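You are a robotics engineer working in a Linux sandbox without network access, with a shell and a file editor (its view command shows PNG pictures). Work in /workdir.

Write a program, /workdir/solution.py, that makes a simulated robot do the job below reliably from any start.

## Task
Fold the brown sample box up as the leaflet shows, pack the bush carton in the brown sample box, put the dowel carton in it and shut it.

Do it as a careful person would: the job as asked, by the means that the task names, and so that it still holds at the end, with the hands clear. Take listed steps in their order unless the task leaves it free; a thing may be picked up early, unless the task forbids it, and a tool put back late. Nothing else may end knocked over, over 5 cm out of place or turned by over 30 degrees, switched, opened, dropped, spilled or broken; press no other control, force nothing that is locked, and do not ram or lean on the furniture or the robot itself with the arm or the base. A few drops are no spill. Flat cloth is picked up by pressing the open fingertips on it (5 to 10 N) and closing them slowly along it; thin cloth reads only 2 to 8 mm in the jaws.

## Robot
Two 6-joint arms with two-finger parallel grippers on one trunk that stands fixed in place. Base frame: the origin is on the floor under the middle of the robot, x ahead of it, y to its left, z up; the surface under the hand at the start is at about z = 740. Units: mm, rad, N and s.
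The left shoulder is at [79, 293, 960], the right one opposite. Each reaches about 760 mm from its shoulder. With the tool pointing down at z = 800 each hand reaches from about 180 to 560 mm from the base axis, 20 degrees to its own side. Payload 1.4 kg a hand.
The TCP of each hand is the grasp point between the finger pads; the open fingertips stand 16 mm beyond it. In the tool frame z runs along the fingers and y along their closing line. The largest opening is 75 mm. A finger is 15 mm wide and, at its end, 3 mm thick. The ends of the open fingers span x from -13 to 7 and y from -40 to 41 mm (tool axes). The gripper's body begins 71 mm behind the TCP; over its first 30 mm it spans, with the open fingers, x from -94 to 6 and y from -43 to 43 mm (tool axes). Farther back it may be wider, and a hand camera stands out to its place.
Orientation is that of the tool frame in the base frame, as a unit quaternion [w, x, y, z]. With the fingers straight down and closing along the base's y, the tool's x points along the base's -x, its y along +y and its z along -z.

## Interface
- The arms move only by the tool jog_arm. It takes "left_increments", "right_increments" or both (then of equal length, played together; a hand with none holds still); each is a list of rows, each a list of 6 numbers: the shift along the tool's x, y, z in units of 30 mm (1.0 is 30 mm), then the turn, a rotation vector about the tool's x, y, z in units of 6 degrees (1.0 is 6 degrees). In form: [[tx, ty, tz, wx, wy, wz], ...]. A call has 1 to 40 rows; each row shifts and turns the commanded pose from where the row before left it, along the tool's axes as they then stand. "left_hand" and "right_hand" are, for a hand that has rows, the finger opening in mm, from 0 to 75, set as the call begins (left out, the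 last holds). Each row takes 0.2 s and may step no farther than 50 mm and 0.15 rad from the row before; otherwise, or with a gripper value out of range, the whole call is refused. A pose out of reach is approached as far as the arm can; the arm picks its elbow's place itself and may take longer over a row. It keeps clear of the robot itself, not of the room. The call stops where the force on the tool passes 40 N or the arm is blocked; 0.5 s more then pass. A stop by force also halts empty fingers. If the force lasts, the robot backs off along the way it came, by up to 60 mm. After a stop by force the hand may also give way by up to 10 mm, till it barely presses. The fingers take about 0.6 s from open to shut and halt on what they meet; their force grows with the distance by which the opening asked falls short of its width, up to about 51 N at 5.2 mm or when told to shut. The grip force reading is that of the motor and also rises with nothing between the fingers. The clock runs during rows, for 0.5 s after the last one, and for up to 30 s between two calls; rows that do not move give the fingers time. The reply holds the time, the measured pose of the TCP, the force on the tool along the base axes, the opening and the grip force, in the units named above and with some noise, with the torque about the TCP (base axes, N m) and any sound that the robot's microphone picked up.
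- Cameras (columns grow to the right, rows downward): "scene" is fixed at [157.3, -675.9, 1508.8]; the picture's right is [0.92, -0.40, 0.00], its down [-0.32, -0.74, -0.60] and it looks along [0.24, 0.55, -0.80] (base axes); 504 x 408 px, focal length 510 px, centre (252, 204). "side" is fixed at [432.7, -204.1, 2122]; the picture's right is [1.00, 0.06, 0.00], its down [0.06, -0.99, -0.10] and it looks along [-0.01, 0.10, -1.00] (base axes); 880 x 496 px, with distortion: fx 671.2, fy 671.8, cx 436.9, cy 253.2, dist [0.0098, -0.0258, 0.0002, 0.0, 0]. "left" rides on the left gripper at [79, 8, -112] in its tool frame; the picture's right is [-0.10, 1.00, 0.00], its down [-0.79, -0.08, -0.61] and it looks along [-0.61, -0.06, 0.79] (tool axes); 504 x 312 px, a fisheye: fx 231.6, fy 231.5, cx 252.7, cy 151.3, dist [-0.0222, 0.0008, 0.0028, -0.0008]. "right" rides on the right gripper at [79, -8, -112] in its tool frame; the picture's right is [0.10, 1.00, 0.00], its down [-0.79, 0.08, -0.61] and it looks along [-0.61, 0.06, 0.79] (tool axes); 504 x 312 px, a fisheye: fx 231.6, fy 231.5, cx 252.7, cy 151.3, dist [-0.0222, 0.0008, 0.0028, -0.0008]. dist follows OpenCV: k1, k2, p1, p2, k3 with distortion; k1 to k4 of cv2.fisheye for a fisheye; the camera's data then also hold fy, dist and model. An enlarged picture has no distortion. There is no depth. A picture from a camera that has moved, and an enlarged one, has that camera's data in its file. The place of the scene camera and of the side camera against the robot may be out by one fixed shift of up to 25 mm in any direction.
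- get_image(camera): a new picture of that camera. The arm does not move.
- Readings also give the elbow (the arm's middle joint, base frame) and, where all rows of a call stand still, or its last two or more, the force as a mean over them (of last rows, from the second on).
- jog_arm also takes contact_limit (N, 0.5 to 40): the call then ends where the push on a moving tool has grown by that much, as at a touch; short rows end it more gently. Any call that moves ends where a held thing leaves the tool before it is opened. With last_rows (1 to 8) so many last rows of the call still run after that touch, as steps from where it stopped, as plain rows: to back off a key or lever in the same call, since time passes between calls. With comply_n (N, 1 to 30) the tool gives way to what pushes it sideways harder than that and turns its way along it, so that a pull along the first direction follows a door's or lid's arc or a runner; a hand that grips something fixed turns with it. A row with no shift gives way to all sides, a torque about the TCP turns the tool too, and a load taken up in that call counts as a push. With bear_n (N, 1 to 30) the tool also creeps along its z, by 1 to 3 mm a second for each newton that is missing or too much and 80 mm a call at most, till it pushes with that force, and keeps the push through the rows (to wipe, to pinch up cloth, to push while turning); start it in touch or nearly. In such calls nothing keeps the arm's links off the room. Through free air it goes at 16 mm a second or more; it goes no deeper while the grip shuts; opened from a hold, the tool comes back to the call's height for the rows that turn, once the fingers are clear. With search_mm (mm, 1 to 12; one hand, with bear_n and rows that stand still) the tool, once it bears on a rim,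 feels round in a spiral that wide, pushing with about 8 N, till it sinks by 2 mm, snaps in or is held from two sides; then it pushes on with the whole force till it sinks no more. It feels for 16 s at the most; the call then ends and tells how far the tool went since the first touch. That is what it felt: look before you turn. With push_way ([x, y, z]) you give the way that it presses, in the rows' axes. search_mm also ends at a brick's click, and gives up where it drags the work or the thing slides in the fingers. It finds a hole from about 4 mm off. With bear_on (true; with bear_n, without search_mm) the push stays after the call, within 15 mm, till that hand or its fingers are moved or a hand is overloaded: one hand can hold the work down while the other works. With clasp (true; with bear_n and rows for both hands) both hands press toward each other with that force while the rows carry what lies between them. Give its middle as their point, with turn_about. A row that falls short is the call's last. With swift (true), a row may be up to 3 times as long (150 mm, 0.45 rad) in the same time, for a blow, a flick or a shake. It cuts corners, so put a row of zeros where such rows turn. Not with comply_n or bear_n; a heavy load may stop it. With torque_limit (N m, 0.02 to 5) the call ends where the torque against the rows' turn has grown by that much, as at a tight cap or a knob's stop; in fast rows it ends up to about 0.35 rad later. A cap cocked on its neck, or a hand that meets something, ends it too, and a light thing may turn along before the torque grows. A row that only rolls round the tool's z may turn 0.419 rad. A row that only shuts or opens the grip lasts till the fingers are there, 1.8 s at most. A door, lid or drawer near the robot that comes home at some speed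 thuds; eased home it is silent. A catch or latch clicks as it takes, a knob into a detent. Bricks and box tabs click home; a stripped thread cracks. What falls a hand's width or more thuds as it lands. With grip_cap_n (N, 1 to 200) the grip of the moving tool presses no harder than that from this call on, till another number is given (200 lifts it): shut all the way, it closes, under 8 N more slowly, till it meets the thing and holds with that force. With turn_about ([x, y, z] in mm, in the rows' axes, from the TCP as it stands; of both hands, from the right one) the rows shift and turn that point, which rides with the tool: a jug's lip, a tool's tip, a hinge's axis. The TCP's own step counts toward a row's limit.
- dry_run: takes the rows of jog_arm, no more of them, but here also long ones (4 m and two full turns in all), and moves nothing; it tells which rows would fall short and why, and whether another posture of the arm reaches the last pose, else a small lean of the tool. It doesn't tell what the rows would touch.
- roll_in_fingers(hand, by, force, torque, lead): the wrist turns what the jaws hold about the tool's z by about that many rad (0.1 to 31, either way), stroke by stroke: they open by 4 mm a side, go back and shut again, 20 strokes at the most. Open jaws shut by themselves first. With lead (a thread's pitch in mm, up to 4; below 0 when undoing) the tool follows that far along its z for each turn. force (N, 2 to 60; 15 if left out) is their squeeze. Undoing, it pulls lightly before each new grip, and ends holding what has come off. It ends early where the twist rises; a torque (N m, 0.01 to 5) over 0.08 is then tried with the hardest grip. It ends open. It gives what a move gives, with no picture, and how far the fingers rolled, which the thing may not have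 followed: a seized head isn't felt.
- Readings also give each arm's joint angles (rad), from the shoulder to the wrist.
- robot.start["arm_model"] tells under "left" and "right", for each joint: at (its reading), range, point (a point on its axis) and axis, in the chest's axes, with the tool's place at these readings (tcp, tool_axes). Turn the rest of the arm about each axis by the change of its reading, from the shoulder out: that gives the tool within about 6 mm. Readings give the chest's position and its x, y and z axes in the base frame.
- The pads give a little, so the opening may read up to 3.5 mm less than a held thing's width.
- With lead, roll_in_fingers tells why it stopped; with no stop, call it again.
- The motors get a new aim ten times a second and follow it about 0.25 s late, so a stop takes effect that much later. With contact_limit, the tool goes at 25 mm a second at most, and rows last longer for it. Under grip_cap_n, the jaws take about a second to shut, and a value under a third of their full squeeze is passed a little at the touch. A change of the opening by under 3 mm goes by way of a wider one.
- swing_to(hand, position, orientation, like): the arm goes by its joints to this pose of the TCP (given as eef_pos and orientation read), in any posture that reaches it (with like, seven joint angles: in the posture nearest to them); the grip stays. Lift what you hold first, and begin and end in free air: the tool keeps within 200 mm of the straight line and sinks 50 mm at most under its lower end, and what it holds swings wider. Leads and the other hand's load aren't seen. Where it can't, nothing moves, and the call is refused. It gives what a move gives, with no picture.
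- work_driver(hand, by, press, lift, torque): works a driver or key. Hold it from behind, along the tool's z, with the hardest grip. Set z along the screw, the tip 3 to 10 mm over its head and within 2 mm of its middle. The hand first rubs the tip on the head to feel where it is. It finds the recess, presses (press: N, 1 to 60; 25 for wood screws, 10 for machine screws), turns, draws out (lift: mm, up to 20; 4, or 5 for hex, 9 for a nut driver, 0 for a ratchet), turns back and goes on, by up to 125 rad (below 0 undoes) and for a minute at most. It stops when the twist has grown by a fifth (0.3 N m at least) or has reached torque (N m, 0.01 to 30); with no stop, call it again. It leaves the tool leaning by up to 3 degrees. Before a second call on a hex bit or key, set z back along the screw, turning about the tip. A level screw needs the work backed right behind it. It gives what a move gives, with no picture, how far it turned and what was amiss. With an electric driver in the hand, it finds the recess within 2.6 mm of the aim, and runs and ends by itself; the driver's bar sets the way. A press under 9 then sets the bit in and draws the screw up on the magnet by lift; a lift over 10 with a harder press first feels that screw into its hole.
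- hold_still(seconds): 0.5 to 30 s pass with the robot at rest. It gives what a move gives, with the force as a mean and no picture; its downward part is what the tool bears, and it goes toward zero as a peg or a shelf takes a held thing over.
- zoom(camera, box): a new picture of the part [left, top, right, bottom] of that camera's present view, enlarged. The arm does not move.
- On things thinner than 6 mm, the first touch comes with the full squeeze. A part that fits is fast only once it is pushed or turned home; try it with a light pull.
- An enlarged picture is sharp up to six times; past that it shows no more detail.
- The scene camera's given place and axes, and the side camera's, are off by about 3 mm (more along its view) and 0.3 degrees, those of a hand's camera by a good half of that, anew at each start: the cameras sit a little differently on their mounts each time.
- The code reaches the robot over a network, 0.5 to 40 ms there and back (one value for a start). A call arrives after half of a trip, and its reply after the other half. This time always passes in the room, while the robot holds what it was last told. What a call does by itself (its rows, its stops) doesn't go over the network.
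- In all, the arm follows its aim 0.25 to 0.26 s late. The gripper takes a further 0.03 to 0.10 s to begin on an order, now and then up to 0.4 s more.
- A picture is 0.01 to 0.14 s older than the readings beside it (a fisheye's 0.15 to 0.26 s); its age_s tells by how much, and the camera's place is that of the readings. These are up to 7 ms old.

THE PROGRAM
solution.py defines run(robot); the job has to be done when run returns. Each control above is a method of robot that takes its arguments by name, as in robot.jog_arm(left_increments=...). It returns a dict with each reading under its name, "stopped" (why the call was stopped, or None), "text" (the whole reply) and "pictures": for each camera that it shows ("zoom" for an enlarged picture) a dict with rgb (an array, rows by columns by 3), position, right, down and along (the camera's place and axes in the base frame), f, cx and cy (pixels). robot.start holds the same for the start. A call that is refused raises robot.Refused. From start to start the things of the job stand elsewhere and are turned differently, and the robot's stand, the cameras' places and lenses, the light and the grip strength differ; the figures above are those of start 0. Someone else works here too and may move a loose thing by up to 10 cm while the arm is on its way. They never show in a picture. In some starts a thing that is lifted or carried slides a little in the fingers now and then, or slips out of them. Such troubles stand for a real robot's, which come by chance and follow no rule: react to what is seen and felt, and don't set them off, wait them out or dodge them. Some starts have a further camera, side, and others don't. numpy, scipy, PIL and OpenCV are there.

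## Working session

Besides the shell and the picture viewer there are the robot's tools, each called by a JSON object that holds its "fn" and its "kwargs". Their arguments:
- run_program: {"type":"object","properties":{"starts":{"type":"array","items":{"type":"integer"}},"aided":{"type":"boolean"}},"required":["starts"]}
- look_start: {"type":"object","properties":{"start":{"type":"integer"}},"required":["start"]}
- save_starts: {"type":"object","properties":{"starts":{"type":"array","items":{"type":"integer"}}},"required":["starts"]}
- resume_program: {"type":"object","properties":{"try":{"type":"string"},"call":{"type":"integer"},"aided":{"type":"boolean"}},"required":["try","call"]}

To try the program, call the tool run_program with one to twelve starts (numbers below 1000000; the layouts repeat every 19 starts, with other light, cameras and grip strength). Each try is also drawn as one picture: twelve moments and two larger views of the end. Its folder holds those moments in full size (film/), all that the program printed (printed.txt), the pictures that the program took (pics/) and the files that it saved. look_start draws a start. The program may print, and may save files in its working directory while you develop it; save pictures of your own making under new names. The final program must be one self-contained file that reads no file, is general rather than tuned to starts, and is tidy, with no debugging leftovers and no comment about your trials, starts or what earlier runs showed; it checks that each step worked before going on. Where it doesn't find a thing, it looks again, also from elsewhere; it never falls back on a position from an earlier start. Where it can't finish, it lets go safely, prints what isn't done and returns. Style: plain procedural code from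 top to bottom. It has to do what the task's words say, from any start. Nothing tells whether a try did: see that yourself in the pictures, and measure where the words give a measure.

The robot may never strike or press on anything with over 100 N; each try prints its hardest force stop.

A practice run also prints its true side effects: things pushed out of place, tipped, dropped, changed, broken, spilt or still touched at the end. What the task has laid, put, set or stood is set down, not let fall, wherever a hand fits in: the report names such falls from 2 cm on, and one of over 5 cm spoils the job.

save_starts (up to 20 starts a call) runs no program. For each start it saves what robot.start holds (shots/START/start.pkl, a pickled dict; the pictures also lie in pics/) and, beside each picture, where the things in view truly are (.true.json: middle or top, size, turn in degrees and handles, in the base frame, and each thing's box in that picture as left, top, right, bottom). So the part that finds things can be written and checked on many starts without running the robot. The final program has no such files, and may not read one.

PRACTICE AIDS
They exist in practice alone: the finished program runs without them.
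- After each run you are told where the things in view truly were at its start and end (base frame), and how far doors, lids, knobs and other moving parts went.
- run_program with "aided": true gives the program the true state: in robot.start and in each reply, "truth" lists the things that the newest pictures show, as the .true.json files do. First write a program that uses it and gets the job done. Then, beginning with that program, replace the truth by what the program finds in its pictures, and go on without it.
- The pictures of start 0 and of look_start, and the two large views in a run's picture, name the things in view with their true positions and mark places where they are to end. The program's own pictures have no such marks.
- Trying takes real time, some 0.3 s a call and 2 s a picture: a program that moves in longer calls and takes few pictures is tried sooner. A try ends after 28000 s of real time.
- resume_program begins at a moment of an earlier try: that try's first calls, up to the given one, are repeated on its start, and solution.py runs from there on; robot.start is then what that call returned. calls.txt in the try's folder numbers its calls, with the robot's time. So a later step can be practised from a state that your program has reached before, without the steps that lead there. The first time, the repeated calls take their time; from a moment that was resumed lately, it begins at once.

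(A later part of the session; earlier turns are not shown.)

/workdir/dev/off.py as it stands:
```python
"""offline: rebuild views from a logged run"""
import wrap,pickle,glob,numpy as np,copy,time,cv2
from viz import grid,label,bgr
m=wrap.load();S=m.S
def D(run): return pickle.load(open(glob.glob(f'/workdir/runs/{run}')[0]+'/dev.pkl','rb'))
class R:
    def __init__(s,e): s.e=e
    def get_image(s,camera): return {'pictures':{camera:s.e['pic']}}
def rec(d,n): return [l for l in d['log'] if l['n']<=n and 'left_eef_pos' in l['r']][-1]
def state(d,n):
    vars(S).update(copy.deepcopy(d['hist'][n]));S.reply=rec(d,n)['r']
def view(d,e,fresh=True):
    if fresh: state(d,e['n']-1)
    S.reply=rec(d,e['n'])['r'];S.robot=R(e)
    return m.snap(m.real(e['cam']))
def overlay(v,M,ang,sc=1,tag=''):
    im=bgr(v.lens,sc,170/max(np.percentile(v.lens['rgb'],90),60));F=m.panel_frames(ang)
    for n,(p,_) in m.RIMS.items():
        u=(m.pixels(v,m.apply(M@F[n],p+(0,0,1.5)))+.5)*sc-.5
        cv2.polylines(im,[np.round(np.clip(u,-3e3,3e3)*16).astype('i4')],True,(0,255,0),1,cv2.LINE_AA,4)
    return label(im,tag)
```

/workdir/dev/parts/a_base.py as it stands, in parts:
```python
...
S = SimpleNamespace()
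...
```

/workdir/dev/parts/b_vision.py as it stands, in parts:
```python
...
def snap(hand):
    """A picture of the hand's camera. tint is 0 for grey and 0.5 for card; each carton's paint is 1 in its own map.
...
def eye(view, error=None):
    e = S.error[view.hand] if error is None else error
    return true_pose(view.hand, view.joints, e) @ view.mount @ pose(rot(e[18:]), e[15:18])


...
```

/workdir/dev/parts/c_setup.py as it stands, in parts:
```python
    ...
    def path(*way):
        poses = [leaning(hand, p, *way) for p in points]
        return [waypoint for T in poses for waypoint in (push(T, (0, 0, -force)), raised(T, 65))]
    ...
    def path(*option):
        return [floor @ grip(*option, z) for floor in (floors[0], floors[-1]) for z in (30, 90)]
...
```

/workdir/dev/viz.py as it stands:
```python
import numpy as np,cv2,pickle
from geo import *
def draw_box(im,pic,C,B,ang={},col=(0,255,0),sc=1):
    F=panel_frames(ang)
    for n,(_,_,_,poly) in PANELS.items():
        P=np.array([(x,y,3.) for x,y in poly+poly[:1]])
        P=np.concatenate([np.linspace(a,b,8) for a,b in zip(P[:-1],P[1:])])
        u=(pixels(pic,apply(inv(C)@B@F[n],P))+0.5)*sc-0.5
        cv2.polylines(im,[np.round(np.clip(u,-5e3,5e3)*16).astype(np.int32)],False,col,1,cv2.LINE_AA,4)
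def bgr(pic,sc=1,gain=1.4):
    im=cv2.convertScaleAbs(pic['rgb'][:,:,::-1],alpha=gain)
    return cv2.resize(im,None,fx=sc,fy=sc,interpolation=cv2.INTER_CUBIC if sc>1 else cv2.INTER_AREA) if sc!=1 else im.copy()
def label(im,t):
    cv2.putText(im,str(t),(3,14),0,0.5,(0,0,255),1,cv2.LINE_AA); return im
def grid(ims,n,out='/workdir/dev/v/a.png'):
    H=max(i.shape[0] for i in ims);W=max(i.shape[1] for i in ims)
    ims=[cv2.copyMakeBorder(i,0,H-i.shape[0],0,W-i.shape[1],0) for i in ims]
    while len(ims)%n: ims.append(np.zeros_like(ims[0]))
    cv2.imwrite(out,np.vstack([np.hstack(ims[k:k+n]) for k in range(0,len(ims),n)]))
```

```bash
cd /workdir; cat dev/relook.py; sed -n '80,140p' dev/wrap.py; cat runs/100_start188/pics/1050_left.json; ls runs/100_start188
```

```text
"""re-run look() offline on logged pictures: relook.py RUNGLOB first_step"""
import sys,re
from off import *
def short(n): return ''.join(w[0] for w in n.split()[:-1])+n.split()[-1][:4]
SH={short(n):n for n in m.PANELS}
for f in sorted(glob.glob(f'/workdir/runs/{sys.argv[1]}')):
    d=D(f.split('/')[-1]);n0=d['marks'].get(sys.argv[2],1e9);k=0
    for e in d['pics']:
        if 'look' not in e['stack'] or e['n']<n0: continue
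        r=rec(d,e['n'])['r'];state(d,e['n']-1);p,a,_,tilt=wrap.truth(r.get('truth'),S.side)
        if p is None or tilt>3: continue
        st=e['stack'];S.reply=r;S.robot=R(e)
        u=('lid','flap') if 'tuck_lid' in st else ('lid','back','flap','lid') if 'see_box' in st and 'shut_box' in st else ('back',) if 'see_box' in st else ('front',) if 'look_along' in st and 'fold_front' in st else ()
        if len(sys.argv)>3 and not u: continue
        t=time.time();ok=m.look(m.real(e['cam']),*u);k+=1
        if k>int(sys.argv[3]): break
        print(f[-7:],e['n'],ok,(S.place-p).round().astype(int),*[f"{n} {S.angles[n]:.0f}/{a.get(n,np.nan):.0f}" for n in dict.fromkeys(u)],'%.1fs'%(time.time()-t))
    m,P=setup(robot);S=m.S;t0=time.time();instrument(m,P);m.P=P
    try:
        if resume:
            d=data(resume[0],robot) ;n=d['marks'].get(resume[1],resume[1]);vars(S).update(copy.deepcopy(d['hist'][n] if n not in d.get('at',{}) else d['at'][n]))
            S.angles.setdefault('tipped',False);S.robot=P;S.reply=robot.start;P.n=n;P.hist={k:v for k,v in d['hist'].items() if k<=n};P.marks={k:v for k,v in d['marks'].items() if v<=n}
        else: m.begin(P)
        if extra: extra(m,P)
        rt=m.retreat;cnt=[0]
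        def retreat():
            cnt[0]+=1
            if cnt[0]>fails: raise Abort()
            rt()
        m.retreat=retreat
        for name in steps:
            P.marks[name]=P.n
            ok=name(m,P) if callable(name) else m.attempt(getattr(m,name))
            if callable(name): del P.marks[name]
            p,a,c,_=truth(P.truth,S.side)
            print(f"== {getattr(name,'__name__',name)} {ok} call {P.n} t{P.t:.0f}",'' if p is None else p.round().astype(int))
            if ok is False: break
        print('wall',round(time.time()-t0),' '.join(f'{k}:{v:.0f}' for k,v in truth(P.truth,S.side)[1].items()))
    except Abort: print('ABORT',P.n)
    finally: P.save()
def data(run,robot=None):
    fs=glob.glob(f'/workdir/runs/{run:03d}_*') if isinstance(run,int) else glob.glob(f'/workdir/runs/{run}')
    if len(fs)>1: fs=[f for f in fs if f.split('_')[-1]==os.getcwd().split('_')[-1]]
    return pickle.load(open(fs[0]+'/dev.pkl','rb'))
{"position": [311.4, 166.3, 1035.1], "right": [0.0983, 0.9006, -0.4235], "down": [0.8112, 0.1741, 0.5583], "along": [0.5765, -0.3985, -0.7134], "f": 231.6, "cx": 252.7, "cy": 151.3, "fy": 231.5, "dist": [-0.0222, 0.0008, 0.0028, -0.0008], "model": "fisheye", "age_s": 0.168}calls.txt
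film
film.png
pics
printed.txt
solution.py
```

```bash
cd /workdir; sed -n '1,64p;448,645p' solution.py
```

```text
"""Fold the brown sample box, pack the bush carton and the dowel carton in it, and shut it.

Lengths are in mm, forces in N, hinge and tool angles in degrees, joint angles in rad.
The box frame lies on the table under the middle of the base: +y toward the lid, +x toward the robot.
The steps are written for a lid that points to the robot's right. If it points to the left, readings
and orders are mirrored (S.side = -1), so that the hands swap their parts.
"""
import re
from itertools import accumulate, product
from types import SimpleNamespace

import cv2
import numpy as np
from scipy.optimize import least_squares
from scipy.spatial.transform import Rotation

S = SimpleNamespace()
TABLE = 740
HANDS = ('left', 'right')
OTHER = {'left': 'right', 'right': 'left'}
JOINTS = [0, 1, 3, 4, 5, 6]
STIFFNESS = np.array([80, 80, 80, 10, 10, 10.0])
TIP = (0, 0, 16)
CAMERA = (84, 0, -118)
FULL_GRIP = 200

# Spread of an arm's errors: joint zeros, place of its foot, sag, place and turn of its camera.
ARM_SPREAD = np.r_[[.015] * 3, [.045] * 3, [15] * 3, .0003, .001, .001, [.005] * 3, [1.5] * 3, [.003] * 3]

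SIDES = ('near side', 'far side')
CARTONS = {'bush': (85, 48, 17), 'dowel': (75, 46, 17)}
SIDE = np.array([(91.5, -73.8), (146.8, -73.8), (146.8, 73.8), (91.5, 73.8)])
EAR = np.array([(94.6, 73.3), (144.8, 73.3), (144.8, 112.5), (135, 133.2), (94.6, 133.2)])
WING = np.array([(87, 138.2), (93.5, 139.8), (100.5, 143.3), (109, 150), (117, 158.3), (126, 172.5),
                 (134.2, 189.5), (134.2, 249.6), (87, 268.3)])


def whole(half):
    """The outline whose half at +x is given."""
    return np.r_[half, np.array(half)[::-1] * (-1, 1)]


# The blank. name: (panel it hangs on, point on the crease, direction of the crease, outline)
PANELS = {
    'base': (None, (0, 76.5), (-1, 0), whole([(91.5, -76.5), (91.5, 76.5)])),
    'near side': ('base', (91.5, 0), (0, -1), SIDE),
    'far side': ('base', (-91.5, 0), (0, 1), SIDE[::-1] * (-1, 1)),
    'near front ear': ('near side', (0, -73.3), (-1, 0), EAR[::-1] * (1, -1)),
    'far front ear': ('far side', (0, -73.3), (-1, 0), -EAR),
    'near back ear': ('near side', (0, 73.3), (1, 0), EAR),
    'far back ear': ('far side', (0, 73.3), (1, 0), EAR[::-1] * (-1, 1)),
    'front': ('base', (0, -76.5), (-1, 0), whole([(92.8, -132.2), (92.8, -76.5)])),
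    'top': ('front', (0, -131.5), (-1, 0), whole([(88.7, -138.4), (88.7, -131.5)])),
    'inner': ('top', (0, -138.4), (-1, 0), whole([(33, -192.1), (34.7, -195), (65.8, -195), (67.5, -192.1),
                                                  (86, -192.1), (88.6, -138.4)])),
    'back': ('base', (0, 76.5), (1, 0), whole([(91.5, 76.5), (91.5, 132.2)])),
    'lid': ('back', (0, 131.7), (1, 0), whole([(87.7, 131.7), (87.7, 275)])),
    'near wing': ('lid', (87, 0), (0, -1), WING),
    'far wing': ('lid', (-87, 0), (0, 1), WING[::-1] * (-1, 1)),
    'flap': ('lid', (0, 274.8), (1, 0), whole([(82.3, 274.8), (70.3, 321.5)])),
}


# ---------------------------------------------------------------- geometry


# ---------------------------------------------------------------- seeing

def snap(hand):
    """A picture of the hand's camera. tint is 0 for grey and 0.5 for card; each carton's paint is 1 in its own map.
    card is 1 on card, -1 on the table, and 0 on what may hide the box: dark things and the cartons."""
    lens = S.robot.get_image(camera=real(hand))['pictures'][real(hand)]
    rgb = cv2.GaussianBlur(lens['rgb'].astype('f4'), (0, 0), 0.7) + 6
    hues, light = np.log(rgb) @ np.float32([[1, -0.6], [0, 1], [-1, -0.4]]), rgb.mean(-1)
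    tint, yellow = cv2.split(hues - S.grey.setdefault(real(hand), np.median(hues[light > np.median(light)], 0)))
    bright = light > 0.5 * np.percentile(light, 85)
    paint = {'bush': -tint / 0.8, 'dowel': np.minimum(yellow / 0.28, tint)}
    card = ((abs(tint - 0.52) < 0.27) & (yellow < 0.08)).astype('f4') - (bright & (abs(tint + 0.05) < 0.25))
    for image in paint.values():
        for contour in cv2.findContours(np.uint8(image > 0.6), cv2.RETR_EXTERNAL, cv2.CHAIN_APPROX_SIMPLE)[0]:
            hull = cv2.convexHull(contour)
            if 200 < cv2.contourArea(hull) < 20000:
                cv2.polylines(cv2.fillConvexPoly(card, hull, 0), [hull], True, 0, 5)
    u, _, vt = np.linalg.svd(np.array([lens['right'], lens['down'], lens['along']]).T)
    mount = inv(read_pose(hand)) @ np.diag([1, S.side, 1, 1]) @ pose(u @ vt, lens['position'])
    return SimpleNamespace(hand=hand, lens=lens, tint=tint, card=card, paint=paint, mount=mount,
                           joints=read_joints(hand))


def eye(view, error=None):
    e = S.error[view.hand] if error is None else error
    return true_pose(view.hand, view.joints, e) @ view.mount @ pose(rot(e[18:]), e[15:18])


def pixels(view, points):
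    """Where points, given in the camera's frame, lie in its fisheye picture."""
    lens = view.lens
    r = np.hypot(points[..., 0], points[..., 1]) + 1e-9
    t = np.arctan2(r, points[..., 2])
    scale = t * np.polyval([*lens['dist'][::-1], 1], np.minimum(t * t, 2.5)) / r
    return points[..., :2] * scale[..., None] * (lens['f'], lens['fy']) + (lens['cx'] - 0.5, lens['cy'] - 0.5)


def sample(image, places):
    return cv2.remap(image, places.astype('f4'), None, cv2.INTER_LINEAR)


def onto_table(camera, points):
    """Where the rays from the camera through these points meet the table."""
    c = camera[:3, 3]
    return c[:2] + (points[..., :2] - c[:2]) * (c[2] - TABLE) / np.maximum(c[2] - points[..., 2:], 5)


def plan_view(view, image, centre, size, cell):
    """The picture as it falls on a square of the table; rows run along y."""
    ticks = (np.arange(size) - size // 2) * cell
    x, y = np.meshgrid(centre[0] + ticks, centre[1] + ticks)
    return sample(image, pixels(view, apply(inv(eye(view)), np.stack([x, y, np.full(x.shape, TABLE)], -1))))


def rim(name):
    """Points along a panel's outline, in the middle of the card, and the outward direction at each."""
    points, outward = [], []
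    outline = PANELS[name][3]
    for a, b in zip(outline, np.roll(outline, -1, 0)):
        n = int(np.ceil(np.linalg.norm(b - a) / 5))
        points += [(*p, 1.5) for p in np.linspace(a, b, n, endpoint=False)]
        outward += [(0, 0, 0)] + [np.r_[b[1] - a[1], a[0] - b[0], 0] / np.linalg.norm(b - a)] * (n - 1)
    return np.array(points), np.array(outward)


RIMS = {name: rim(name) for name in PANELS}


def silhouette(project, angles, shape):
    """The box drawn with a function that takes points of the box frame to pixels."""
    mask = np.zeros(shape, 'f4')
    frames = panel_frames(angles)
    for name, (points, _) in RIMS.items():
        for face in project(apply(frames[name], points + [[(0, 0, -1.5)], [(0, 0, 1.5)]])):
            cv2.fillPoly(mask, [np.round(np.clip(face, -2000, 2000) * 8).astype('i4')], 1, shift=3)
    return mask


def drawn(view, M, angles):
    """The silhouette in the picture, M being the box's pose in the camera's frame."""
    return silhouette(lambda p: pixels(view, apply(M, p)), angles, view.card.shape)


def agreement(view, M, angles):
    """The share of the box's silhouette that is card in the picture, less the share that is not,
    and less the card that juts out of it."""
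    mask = np.uint8(drawn(view, M, angles))
    card = cv2.morphologyEx(np.uint8(view.card > 0.5), cv2.MORPH_OPEN, np.ones((3, 3)))
    patches = cv2.connectedComponents(card | mask)[1]
    jutting = np.isin(patches, np.unique(patches[mask > 0])) & (card > cv2.dilate(mask, np.ones((7, 7))))
    inside = view.card[mask > 0]
    return (inside.sum() - 1.5 * jutting.sum()) / (abs(inside).sum() + 200)


def search(view, place, angles, shift, turns):
    """The best match of the box's silhouette within this shift and these turns of a place."""
    cell, half, reach = 5, 75, int(shift / 5)
    seen = plan_view(view, view.card, place, 2 * (half + reach) + 1, cell)
    camera, found = eye(view), []
    for turn in turns:
        box = on_table(place[0], place[1], place[2] + turn)
        mask = silhouette(lambda p: (onto_table(camera, apply(box, p)) - place[:2]) / cell + half, angles,
                          (2 * half + 1,) * 2)
        scores = cv2.matchTemplate(seen, 2 * mask - cv2.dilate(mask, np.ones((11, 11))), cv2.TM_CCORR)
        _, score, _, spot = cv2.minMaxLoc(scores)
        found.append((score, *(place[:2] + (np.array(spot) - reach) * cell), place[2] + turn))
    return np.array(max(found)[1:])


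def find_edges(view, M, angles, reach):
    """For each panel: points of its outline, where the picture shows them, and the edge's normal there."""
    mask, frames, edges = drawn(view, M, angles), panel_frames(angles), {}
    steps = np.arange(-reach - 3, reach + 3.01, 0.5)
    for name, (points, outward) in RIMS.items():
        def place(p):
            return pixels(view, apply(M @ frames[name], p))
        middle = place(points)
        normal = (place(points + np.cross(outward, (0, 0, 1))) - middle)[:, ::-1] * (1, -1)
        normal *= np.sign(((place(points + outward) - middle) * normal).sum(1, keepdims=True))
        normal /= np.linalg.norm(normal, axis=1, keepdims=True) + 1e-9
        face = np.sign(((place(points + (0, 0, 1)) - middle) * normal).sum(1, keepdims=True))
        points = points + face * (0, 0, 1.5)
        line = place(points)[:, None] + normal[:, None] * steps[:, None]
        tint, card, model = (sample(image, line) for image in (view.tint, view.card, mask))
        drop = (tint[:, 3:-9] - tint[:, 9:-3]) * ((card[:, :-12] > 0.5) & (card[:, 12:] < -0.5))
        weight = (drop * np.exp(-(steps[6:-6] / reach) ** 2 / 2))
        weight = drop ** 2 * (abs(np.arange(drop.shape[1]) - weight.argmax(1)[:, None]) <= 2)
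        offset = weight @ steps[6:-6] / (weight.sum(1) + 1e-9)
        free = (model[:, (steps >= 2) & (steps <= 5)].max(1) < 0.5) & outward.any(1)
        good = free & (drop.max(1) > 0.2) & (abs(offset) < reach - 0.5)
        if good.any():
            edges[name] = points[good], (place(points) + normal * offset[:, None])[good], normal[good]
    return edges


def fit_edges(view, model, spread, reaches):
    """Fit the unknowns of model(x) -> (box in the camera's frame, angles) to the edges in the picture."""
    x = np.zeros(len(spread))
    for reach in reaches:
        edges = find_edges(view, *model(x * spread), reach)

        def misses(x):
            M, angles = model(x * spread)
            frames = panel_frames(angles)
            return np.concatenate([((pixels(view, apply(M @ frames[name], p)) - seen) * normal).sum(1)
                                   for name, (p, seen, normal) in edges.items()] + [x])
        fit = least_squares(misses, x, loss='soft_l1', f_scale=reach / 8, max_nfev=8)
        x = fit.x
    count = (abs(fit.fun[:-len(x)]) < 1).sum()
    covariance = np.linalg.inv(fit.jac.T @ fit.jac + np.eye(len(x))) * np.outer(spread, spread)
    return x * spread, covariance, count


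def sighting(view, place):
    """The camera's pose in the flat blank's frame, its weights, and the number of edge points that fit."""
    rough = inv(on_table(*place)) @ eye(view)

    def model(x):
        return inv(rough @ pose(rot(x[3:]), x[:3])), {}
    x, covariance, count = fit_edges(view, model, np.array([25, 25, 25, 0.07, 0.07, 0.07]), (16, 10, 6, 3, 3))
    covariance += np.diag([0.4] * 3 + [0.002] * 3) ** 2
    return inv(model(x)[0]), np.linalg.cholesky(np.linalg.inv(covariance)).T, count


def calibrate(sets):
    """Fit both arms' errors to sets of sightings, each set with the blank in one place. Returns the last place.
    A sighting that contradicts the others is left out."""
    middle = {hand: solve(hand, pose(facing(180), (350, y, 800)), S.joints[hand])[0]
              for hand, y in zip(HANDS, (200, -200))}

    def unpack(x):
        return (dict(zip(HANDS, x[:42].reshape(2, 21) * ARM_SPREAD)),
                x[42:].reshape(-1, 3) * (10, 10, 2) + [place for place, _ in sets])

    def misses(x):
        errors, places = unpack(x)
        parts = [x[:42], x[42:] / 5]
        for hand, q in middle.items():
            parts.append((true_pose(hand, q, errors[hand]) - forward(hand, q)[0])[:3, 3] / (4, 6, 3))
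        for place, (_, sightings) in zip(places, sets):
            parts += [weights @ difference(on_table(*place) @ camera, eye(view, errors[view.hand]))
                      for view, camera, weights in sightings]
        return np.concatenate(parts)
    fit = least_squares(misses, np.zeros(42 + 3 * len(sets)), max_nfev=10)
    fit = least_squares(misses, fit.x, loss='soft_l1', f_scale=2, max_nfev=6)
    everything = [seen for _, sightings in sets for seen in sightings]
    misfits = np.linalg.norm(fit.fun[-6 * len(everything):].reshape(-1, 6), axis=1)
    if misfits.max() > 12:
        worst = everything[misfits.argmax()]
        return calibrate([(place, [seen for seen in sightings if seen is not worst]) for place, sightings in sets])
    S.error, places = unpack(fit.x)
    for hand in HANDS:
        S.goal[hand] = push(true_pose(hand, S.joints[hand]))
    return places[-1]
```

```bash
mkdir -p /tmp/w && cd /tmp/w && cat > o1.py <<'EOF'
import sys,json,glob
sys.path.insert(0,'/workdir/dev')
import wrap,numpy as np,cv2
from types import SimpleNamespace as NS
m=wrap.load();S=m.S;S.side=1;S.grey={}
D='/workdir/runs/100_start188/pics/'
def load(n):
    lens=json.load(open(D+n+'.json'));lens['rgb']=cv2.imread(D+n+'.png')[...,::-1].copy();return lens
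class R:
    def get_image(s,camera): return {'pictures':{camera:s.lens}}
S.robot=R();m.read_pose=lambda h:np.eye(4);m.read_joints=lambda h:None
def view(n):
    S.robot.lens=load(n);return m.snap(n.split('_')[1])
first=sorted(glob.glob(D+'*_left.png'),key=lambda f:int(f.split('/')[-1].split('_')[0]))
if __name__=='__main__':
    print([f.split('/')[-1] for f in first[:4]])
    view(first[1].split('/')[-1][:-4])
    out=[]
    for n in ('1042_left','1050_left','1063_left','1077_left'):
        v=view(n);c=np.uint8((v.card+1)*127);out.append(np.hstack([v.lens['rgb'][...,::-1],cv2.cvtColor(c,8),cv2.cvtColor(np.uint8(np.clip(v.tint*200+50,0,255)),8)]))
    cv2.imwrite('/tmp/a.png',np.vstack(out))
EOF
python3 o1.py
```

```text
['000_left.png', '002_left.png', '005_left.png', '009_left.png']
```

View /tmp/a.png

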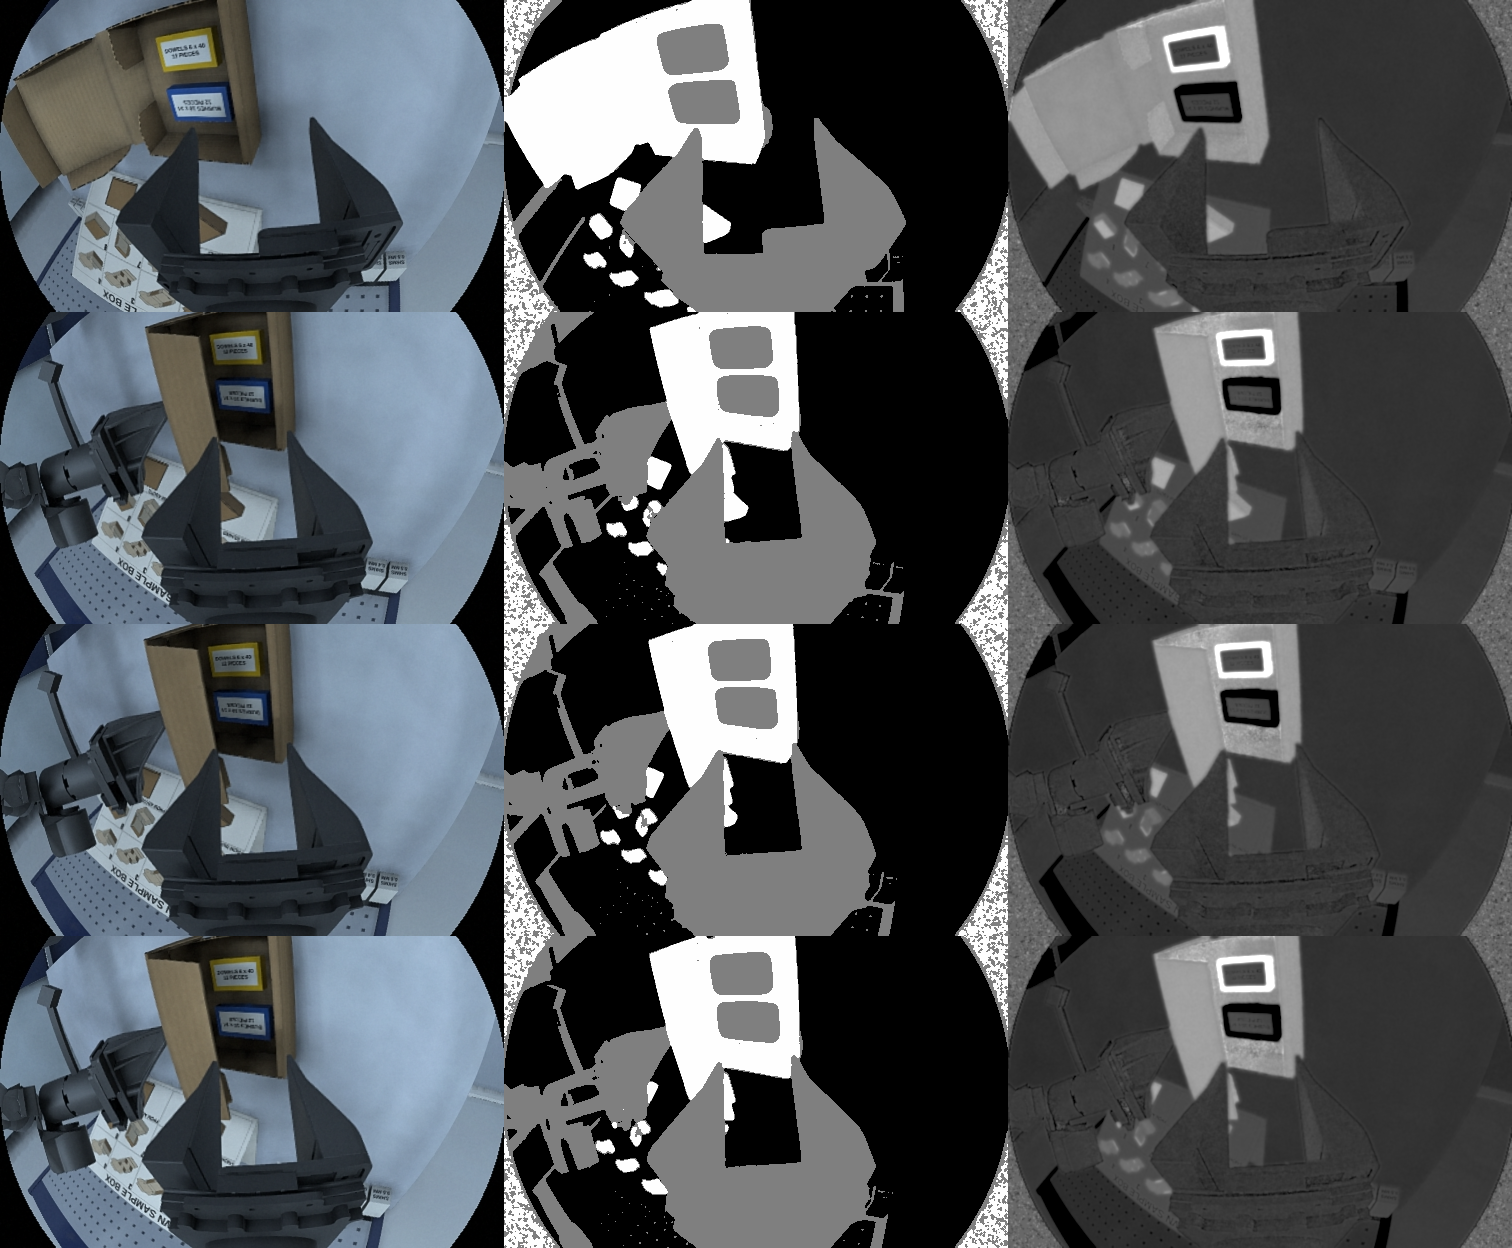

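```bash
cd /tmp/w; for r in /workdir/runs/100_* /workdir/runs/099_*; do echo -n "$(basename $r): "; ls $r/pics | grep png | sort -n | tail -5 | tr '\n' ' '; echo; done; cat /workdir/dev/m.py; cat /workdir/dev/off.py
```

```text
100_start138: 764_left.png 770_left.png 773_left.png 779_left.png 803_left.png 
100_start139: 869_left.png 875_left.png 878_left.png 884_left.png 908_left.png 
100_start140: 729_left.png 736_left.png 739_left.png 745_left.png 768_left.png 
100_start141: 736_left.png 742_left.png 745_left.png 751_left.png 775_left.png 
100_start144: 749_left.png 755_left.png 758_left.png 764_left.png 788_left.png 
100_start145: 786_left.png 792_left.png 795_left.png 801_left.png 825_left.png 
100_start146: 713_left.png 719_left.png 722_left.png 728_left.png 752_left.png 
100_start153: 751_left.png 757_left.png 760_left.png 767_left.png 790_left.png 
100_start161: 777_left.png 783_left.png 786_left.png 792_left.png 816_left.png 
100_start188: 1376_left.png 1379_right.png 1381_right.png 1384_left.png 1386_left.png 
099_start128: 798_left.png 804_left.png 808_left.png 814_left.png 837_left.png 
099_start130: 733_left.png 739_left.png 742_left.png 749_left.png 772_left.png 
099_start132: 723_left.png 729_left.png 732_left.png 738_left.png 762_left.png 
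099_start133: 718_left.png 724_left.png 727_left.png 734_left.png 757_left.png 
099_start134: 963_left.png 969_left.png 972_left.png 978_left.png 1002_left.png 
099_start135: 754_left.png 760_left.png 763_left.png 769_left.png 793_left.png 
099_start136: 751_left.png 757_left.png 760_left.png 767_left.png 790_left.png 
099_start137: 769_left.png 775_left.png 778_left.png 784_left.png 808_left.png 
099_start142: 701_left.png 707_left.png 710_left.png 716_left.png 740_left.png 
099_start143: 766_left.png 772_left.png 775_left.png 781_left.png 805_left.png 
099_start148: 737_right.png 743_right.png 746_right.png 753_right.png 776_right.png 
099_start169: 801_left.png 807_left.png 810_left.png 816_left.png 840_left.png 
import sys,cv2,numpy as np
# usage: m.py out ncols scale files...
out=sys.argv[1];n=int(sys.argv[2]);sc=float(sys.argv[3])
ims=[]
for f in sys.argv[4:]:
    im=cv2.imread(f)
    if sc!=1: im=cv2.resize(im,None,fx=sc,fy=sc,interpolation=cv2.INTER_CUBIC if sc>1 else cv2.INTER_AREA)
    cv2.putText(im,f.split('/')[-1][:-4],(3,13),0,0.45,(0,0,255),1)
    ims.append(im)
H=max(i.shape[0] for i in ims);W=max(i.shape[1] for i in ims)
ims=[cv2.copyMakeBorder(i,0,H-i.shape[0],0,W-i.shape[1],0) for i in ims]
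while len(ims)%n: ims.append(np.zeros_like(ims[0]))
cv2.imwrite(out,np.vstack([np.hstack(ims[k:k+n]) for k in range(0,len(ims),n)]))
"""offline: rebuild views from a logged run"""
import wrap,pickle,glob,numpy as np,copy,time,cv2
from viz import grid,label,bgr
m=wrap.load();S=m.S
def D(run): return pickle.load(open(glob.glob(f'/workdir/runs/{run}')[0]+'/dev.pkl','rb'))
class R:
    def __init__(s,e): s.e=e
    def get_image(s,camera): return {'pictures':{camera:s.e['pic']}}
def rec(d,n): return [l for l in d['log'] if l['n']<=n and 'left_eef_pos' in l['r']][-1]
def state(d,n):
    vars(S).update(copy.deepcopy(d['hist'][n]));S.reply=rec(d,n)['r']
def view(d,e,fresh=True):
    if fresh: state(d,e['n']-1)
    S.reply=rec(d,e['n'])['r'];S.robot=R(e)
    return m.snap(m.real(e['cam']))
def overlay(v,M,ang,sc=1,tag=''):
    im=bgr(v.lens,sc,170/max(np.percentile(v.lens['rgb'],90),60));F=m.panel_frames(ang)
    for n,(p,_) in m.RIMS.items():
        u=(m.pixels(v,m.apply(M@F[n],p+(0,0,1.5)))+.5)*sc-.5
        cv2.polylines(im,[np.round(np.clip(u,-3e3,3e3)*16).astype('i4')],True,(0,255,0),1,cv2.LINE_AA,4)
    return label(im,tag)
```

```bash
cd /tmp/w; fs=""; for r in /workdir/runs/100_start1[3-6]* /workdir/runs/099_start1[36]*; do f=$(ls $r/pics | grep png | sort -n | tail -2 | head -1); fs="$fs $r/pics/$f"; done; python3 /workdir/dev/m.py /tmp/a.png 4 0.75 $fs /workdir/runs/100_start188/pics/1050_left.png
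```

```text
(no output)
```

View /tmp/a.png

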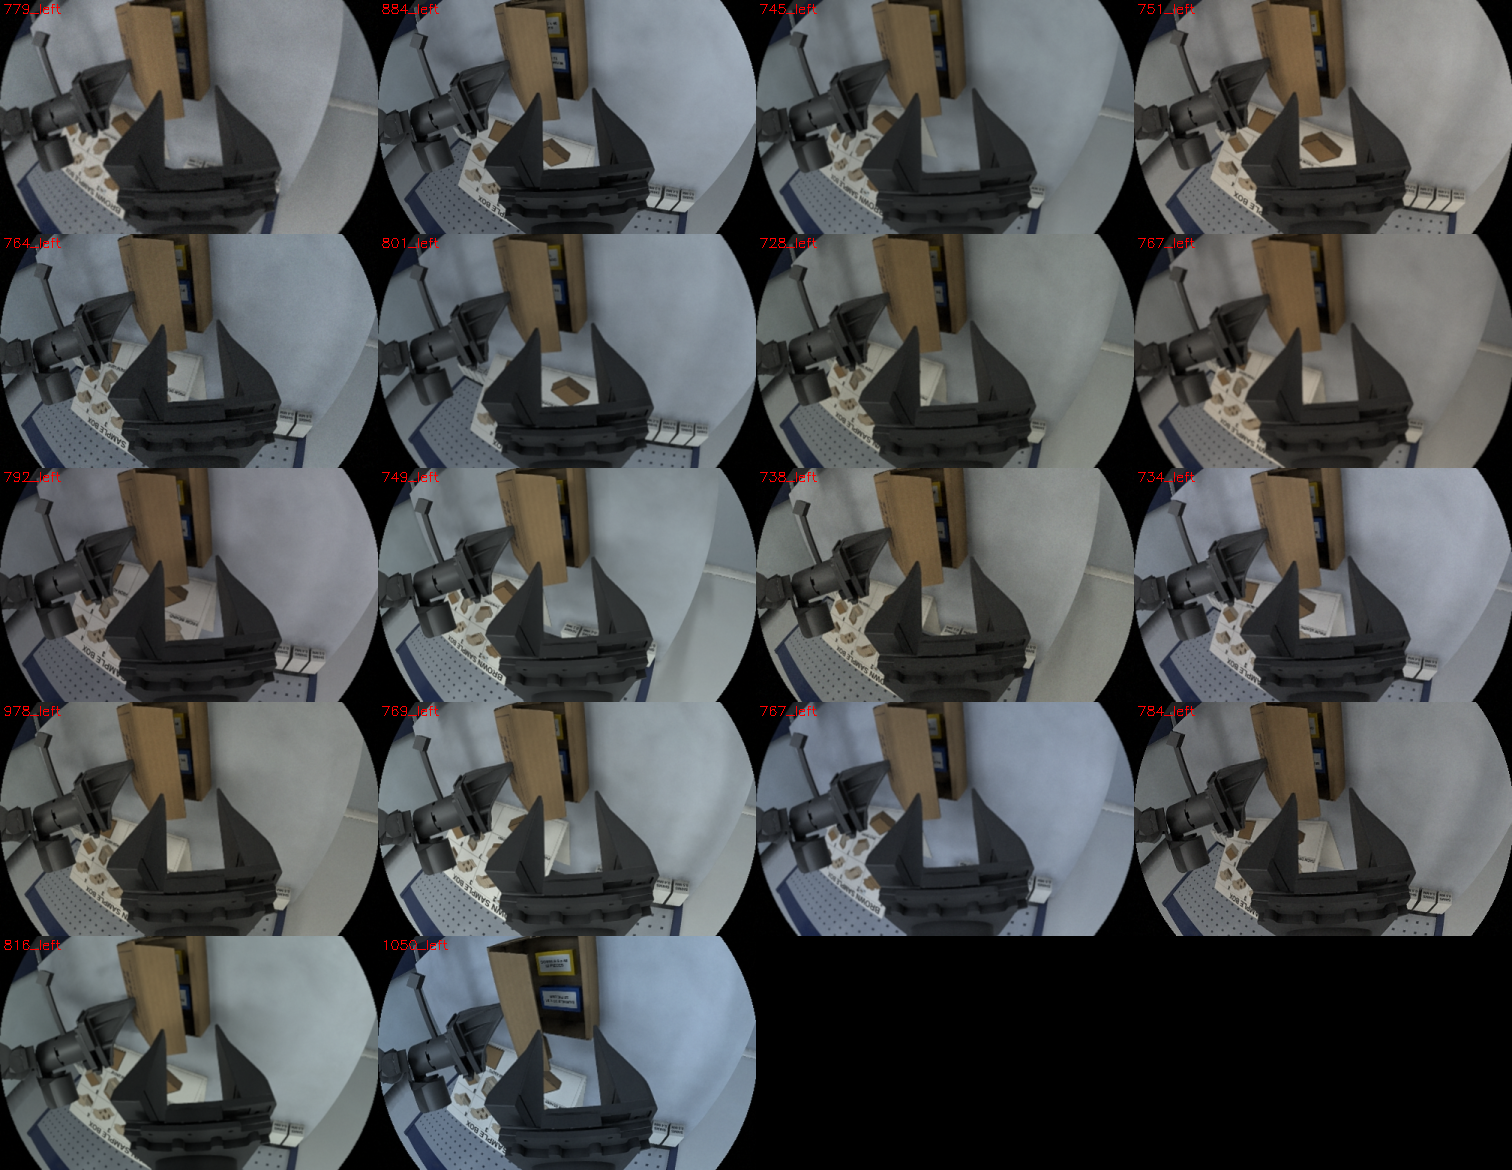

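```bash
cd /tmp/w; python3 - <<'EOF'
import cv2,numpy as np
D='/workdir/runs/100_start188/pics/'
def g(f,box,sc):
    im=cv2.imread(f)[box[1]:box[3],box[0]:box[2]];im=np.uint8(255*(im/255.)**0.6)
    return cv2.resize(im,None,fx=sc,fy=sc,interpolation=cv2.INTER_CUBIC)
a=np.hstack([g(D+n+'_left.png',(130,0,310,220),2.8) for n in('1050','1063','1077')])
b=np.hstack([g(f,(0,0,270,200),1.866) for f in (D+'1042_left.png',D+'1055_left.png','/workdir/runs/100_start138/pics/773_left.png')])
w=min(a.shape[1],b.shape[1]);cv2.imwrite('/tmp/a.png',np.vstack([a[:,:w],b[:,:w]]))
EOF
sed -n '1155,1306p' /workdir/solution.py
```

```text
def springs_back_to(angle):
    return 0.63 * (angle - 10)


def needed_for(rest_angle):
    return rest_angle / 0.63 + 10


def fingertips(hand, crease, way):
    """(x, z) of the inner and of the outer fingertip in the crease's frame."""
    width = reading(hand, 'width')
    return apply(inv(crease) @ where(hand), [inner_tip(way, width), inner_tip(way, -width)])[:, ::2]


def way_across(name, stances, leans=(0, 15, 25, -15)):
    """The tool's lean, its place along the crease and the camera's side, such that these stances are reached."""
    hand, _, places = CREASES[name]
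    crease = crease_frame(name)
    return choose(hand, lambda *way: [astride(crease, way, *stance) for stance in stances],
                  [(lean, *place) for lean in leans for place in places])


def lift(name, leans):
    """Squeeze the panel between its edge and a fingertip anchored at the crease, and roll it up about that tip.
    The crease is stiffest at about 15 degrees; there the hand presses hardest, shoves inward and tightens."""
    hand, width, _ = CREASES[name]
    way, _ = way_across(name, [(42, 50, 0, 0, 7), (0, 63, 0, 75), (0, 60, 0, 0, 18), (25, 50, 0, 0, 11)], leans)
    crease, angle = crease_frame(name), S.angles[name]
    extent = width * np.cos(np.radians(angle))

    def stance(*numbers):
        return astride(crease, way, *numbers)

    def both_down(x, z, press=0, share=0):
        return stance(-np.degrees(2.5 / extent), extent + 9, x, z, press, share)
    travel({hand: stance(0, extent + 9, -4, 75)[0]}, {hand: extent + 9})
    move({hand: both_down(-4, 9)}, step=15, still=1)
    trim(hand)
    move({hand: [both_down(-4, 3), both_down(-4, 2, 4)]}, step=3)
    x, z = fingertips(hand, crease, way)[0]
    move({hand: both_down(x, z, 17, 0.6)})
    for opening in extent + 1 - 3.2 * np.arange(4):
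        fingers(hand, opening)
        if reading(hand, 'gripper_force') > 4:
            break
    x = fingertips(hand, crease, way)[0, 0]
    for roll, press, shove, squeeze in ((0, 20, 1, 0), (6, 20, 4, 12), (14, 20, 4, 12), (25, 17.5, 3, 11),
                                        (33, 14, 2, 9), (42, 11, 1, 6)):
        if reading(hand, 'gripper_force') < squeeze:
            opening, x = opening - 3.2, x + 1
        move({hand: stance(roll, opening + 2, x, z, press, 1, shove)}, {hand: opening}, turn=3.5)
        reached = roll + np.degrees(np.arccos(min(1, (reading(hand, 'width') + 2) / width))) - 6
        slipped = angle < 15 and roll > 10 and reading(hand, 'gripper_force') < 1.5
        if slipped or reached > 78:
            break
    if not slipped:
        wait(3)
    x = fingertips(hand, crease, way)[0, 0]
    move({hand: stance(roll, 70, x - 5, 2.5, 4)}, {hand: 70}, still=1)
    S.bias[hand] = np.zeros(6)
    move({hand: [stance(roll, 70, x - 5, 8), stance(0.7 * roll, 70, x - 13, 20), stance(0, 70, x - 17, 80)]})
    S.angles[name] = max(angle, springs_back_to(reached))


def bend(name, most):
    """Pinch the half-raised panel upright, and roll it on over the crease as far as the arm can."""
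    hand, width, _ = CREASES[name]
    crease, extent = crease_frame(name), width * np.cos(np.radians(S.angles[name]))

    def pinch(roll, depth, press=0):
        return roll, 0, -depth * np.sin(np.radians(roll)), 1.5 + depth * np.cos(np.radians(roll)), press
    for roll in most - np.arange(0, 20, 5):
        way, spare = way_across(name, [pinch(roll, 17, 6), (0, 0, extent / 2, 80), pinch(0, 15, 2),
                                       pinch(roll / 2, 16, 3)])
        if spare > -8:
            break

    def stance(*numbers):
        return astride(crease, way, *numbers)
    travel({hand: stance(0, 0, extent / 2 + 1, 82)[0]}, {hand: extent + 22})
    move({hand: stance(0, 0, extent / 2 + 1, 16.5)}, step=15)
    move({hand: stance(*pinch(0, 15, 2))}, {hand: 0}, 15, step=5, still=4)
    move({hand: [stance(*pinch(roll / 2, 16, 3)), stance(*pinch(roll, 17, 6))]}, {hand: 0}, 25, turn=4.5)
    wait(7)
    S.angles[name] = max(S.angles[name], springs_back_to(85 + roll))
    back = min(S.angles[name] - 87, -3)
    move({hand: stance(*pinch(max(back, -15), 16, 1))}, turn=6)
    fingers(hand, 45 - back, FULL_GRIP)
    move({hand: stance(0, 0, -back / 2, 85)})


def flatten(name, angle):
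    """Anchor one fingertip well inside a standing panel, and close the other finger down on it."""
    hand, width, _ = CREASES[name]
    crease, x = crease_frame(name), -width - 8
    way, _ = way_across(name, [(8, 75, x, 80), (8, 75, x, 2, 12), (30, 60, x, 2, 12)])

    def stance(*numbers):
        return astride(crease, way, *numbers)
    travel({hand: stance(6, 75, x + 12, 80)[0]}, {hand: 75})
    move({hand: [stance(6, 75, x + 12, 30), stance(8, 75, x, 10), stance(8, 75, x, 2, 12)]}, step=15)
    for roll, opening in ((10, width + 18), (13, width + 13), (21, width + 9)):
        move({hand: stance(roll, opening, x - 2, 2, 12)}, {hand: opening}, turn=4.5)
    for opening in (width + 5, width - 5, 35, 30, 25, 21, 17, 13):
        move({hand: stance(30, opening, x - 3, 2, 12)}, {hand: opening}, turn=4.5)
        inner, outer = fingertips(hand, crease, way)
        if np.degrees(np.arctan2(outer[1] - inner[1] + 3, outer[0])) > angle - 2:
            break
    wait(7)
    S.angles[name] = max(S.angles[name], springs_back_to(angle))
    for opening in (opening + 12, opening / 2 + 43, 75):
        move({hand: stance(30, opening, x + 2, 2, 8)}, {hand: opening})
    move({hand: [stance(15, 75, x + 5, 8), stance(6, 75, x + 14, 30), stance(0, 75, x + 16, 85)]}, step=15)


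def inspect(name):
    """Look at a panel from the side on which its edge stands out against the table."""
    hand = CREASES[name][0]
    stance = (0, 0, 45 if S.angles[name] < 55 else -35, 90)
    way, _ = way_across(name, [stance, (0, 60, 0, 0, 14)])
    find_box(hand, astride(crease_frame(name), way, *stance)[0], name)


def raise_panel(name, station, wanted, roll=0, least=None):
    """Work on a panel until it rests at the wanted angle, or at the least where flattening gains no more.
    roll is how far the hand may lie over."""
    rest(OTHER[CREASES[name][0]])
    aim, leans, smooth, tipped = 90, (0, 15, -15, 25), True, PANELS[name][0] == 'lid'
    for _ in range(36):
        if tipped and not S.angles['tipped']:
            if not (raise_back() and bring_to(station, tipped=True)):
                return False
            rest('left')
        if not attempt(inspect, name) or S.angles['tipped'] != tipped:
            continue
        angle = S.angles[name]
        if angle >= wanted:
            return True
        if not near_station(station, 20 if smooth else 12, 5):
            bring_to(station, tipped=tipped)
            rest(OTHER[CREASES[name][0]])
            smooth = True
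        elif angle < 30 or not roll:
            smooth = attempt(lift, name, leans)
            leans = leans if S.angles[name] > angle + 8 else leans[1:] + leans[:1]
        elif angle < 66:
            smooth = attempt(bend, name, roll)
        else:
            smooth = attempt(flatten, name, needed_for(aim))
            aim, wanted = min(aim + 2, 96), max(wanted - 1.5, least)
    return False
```

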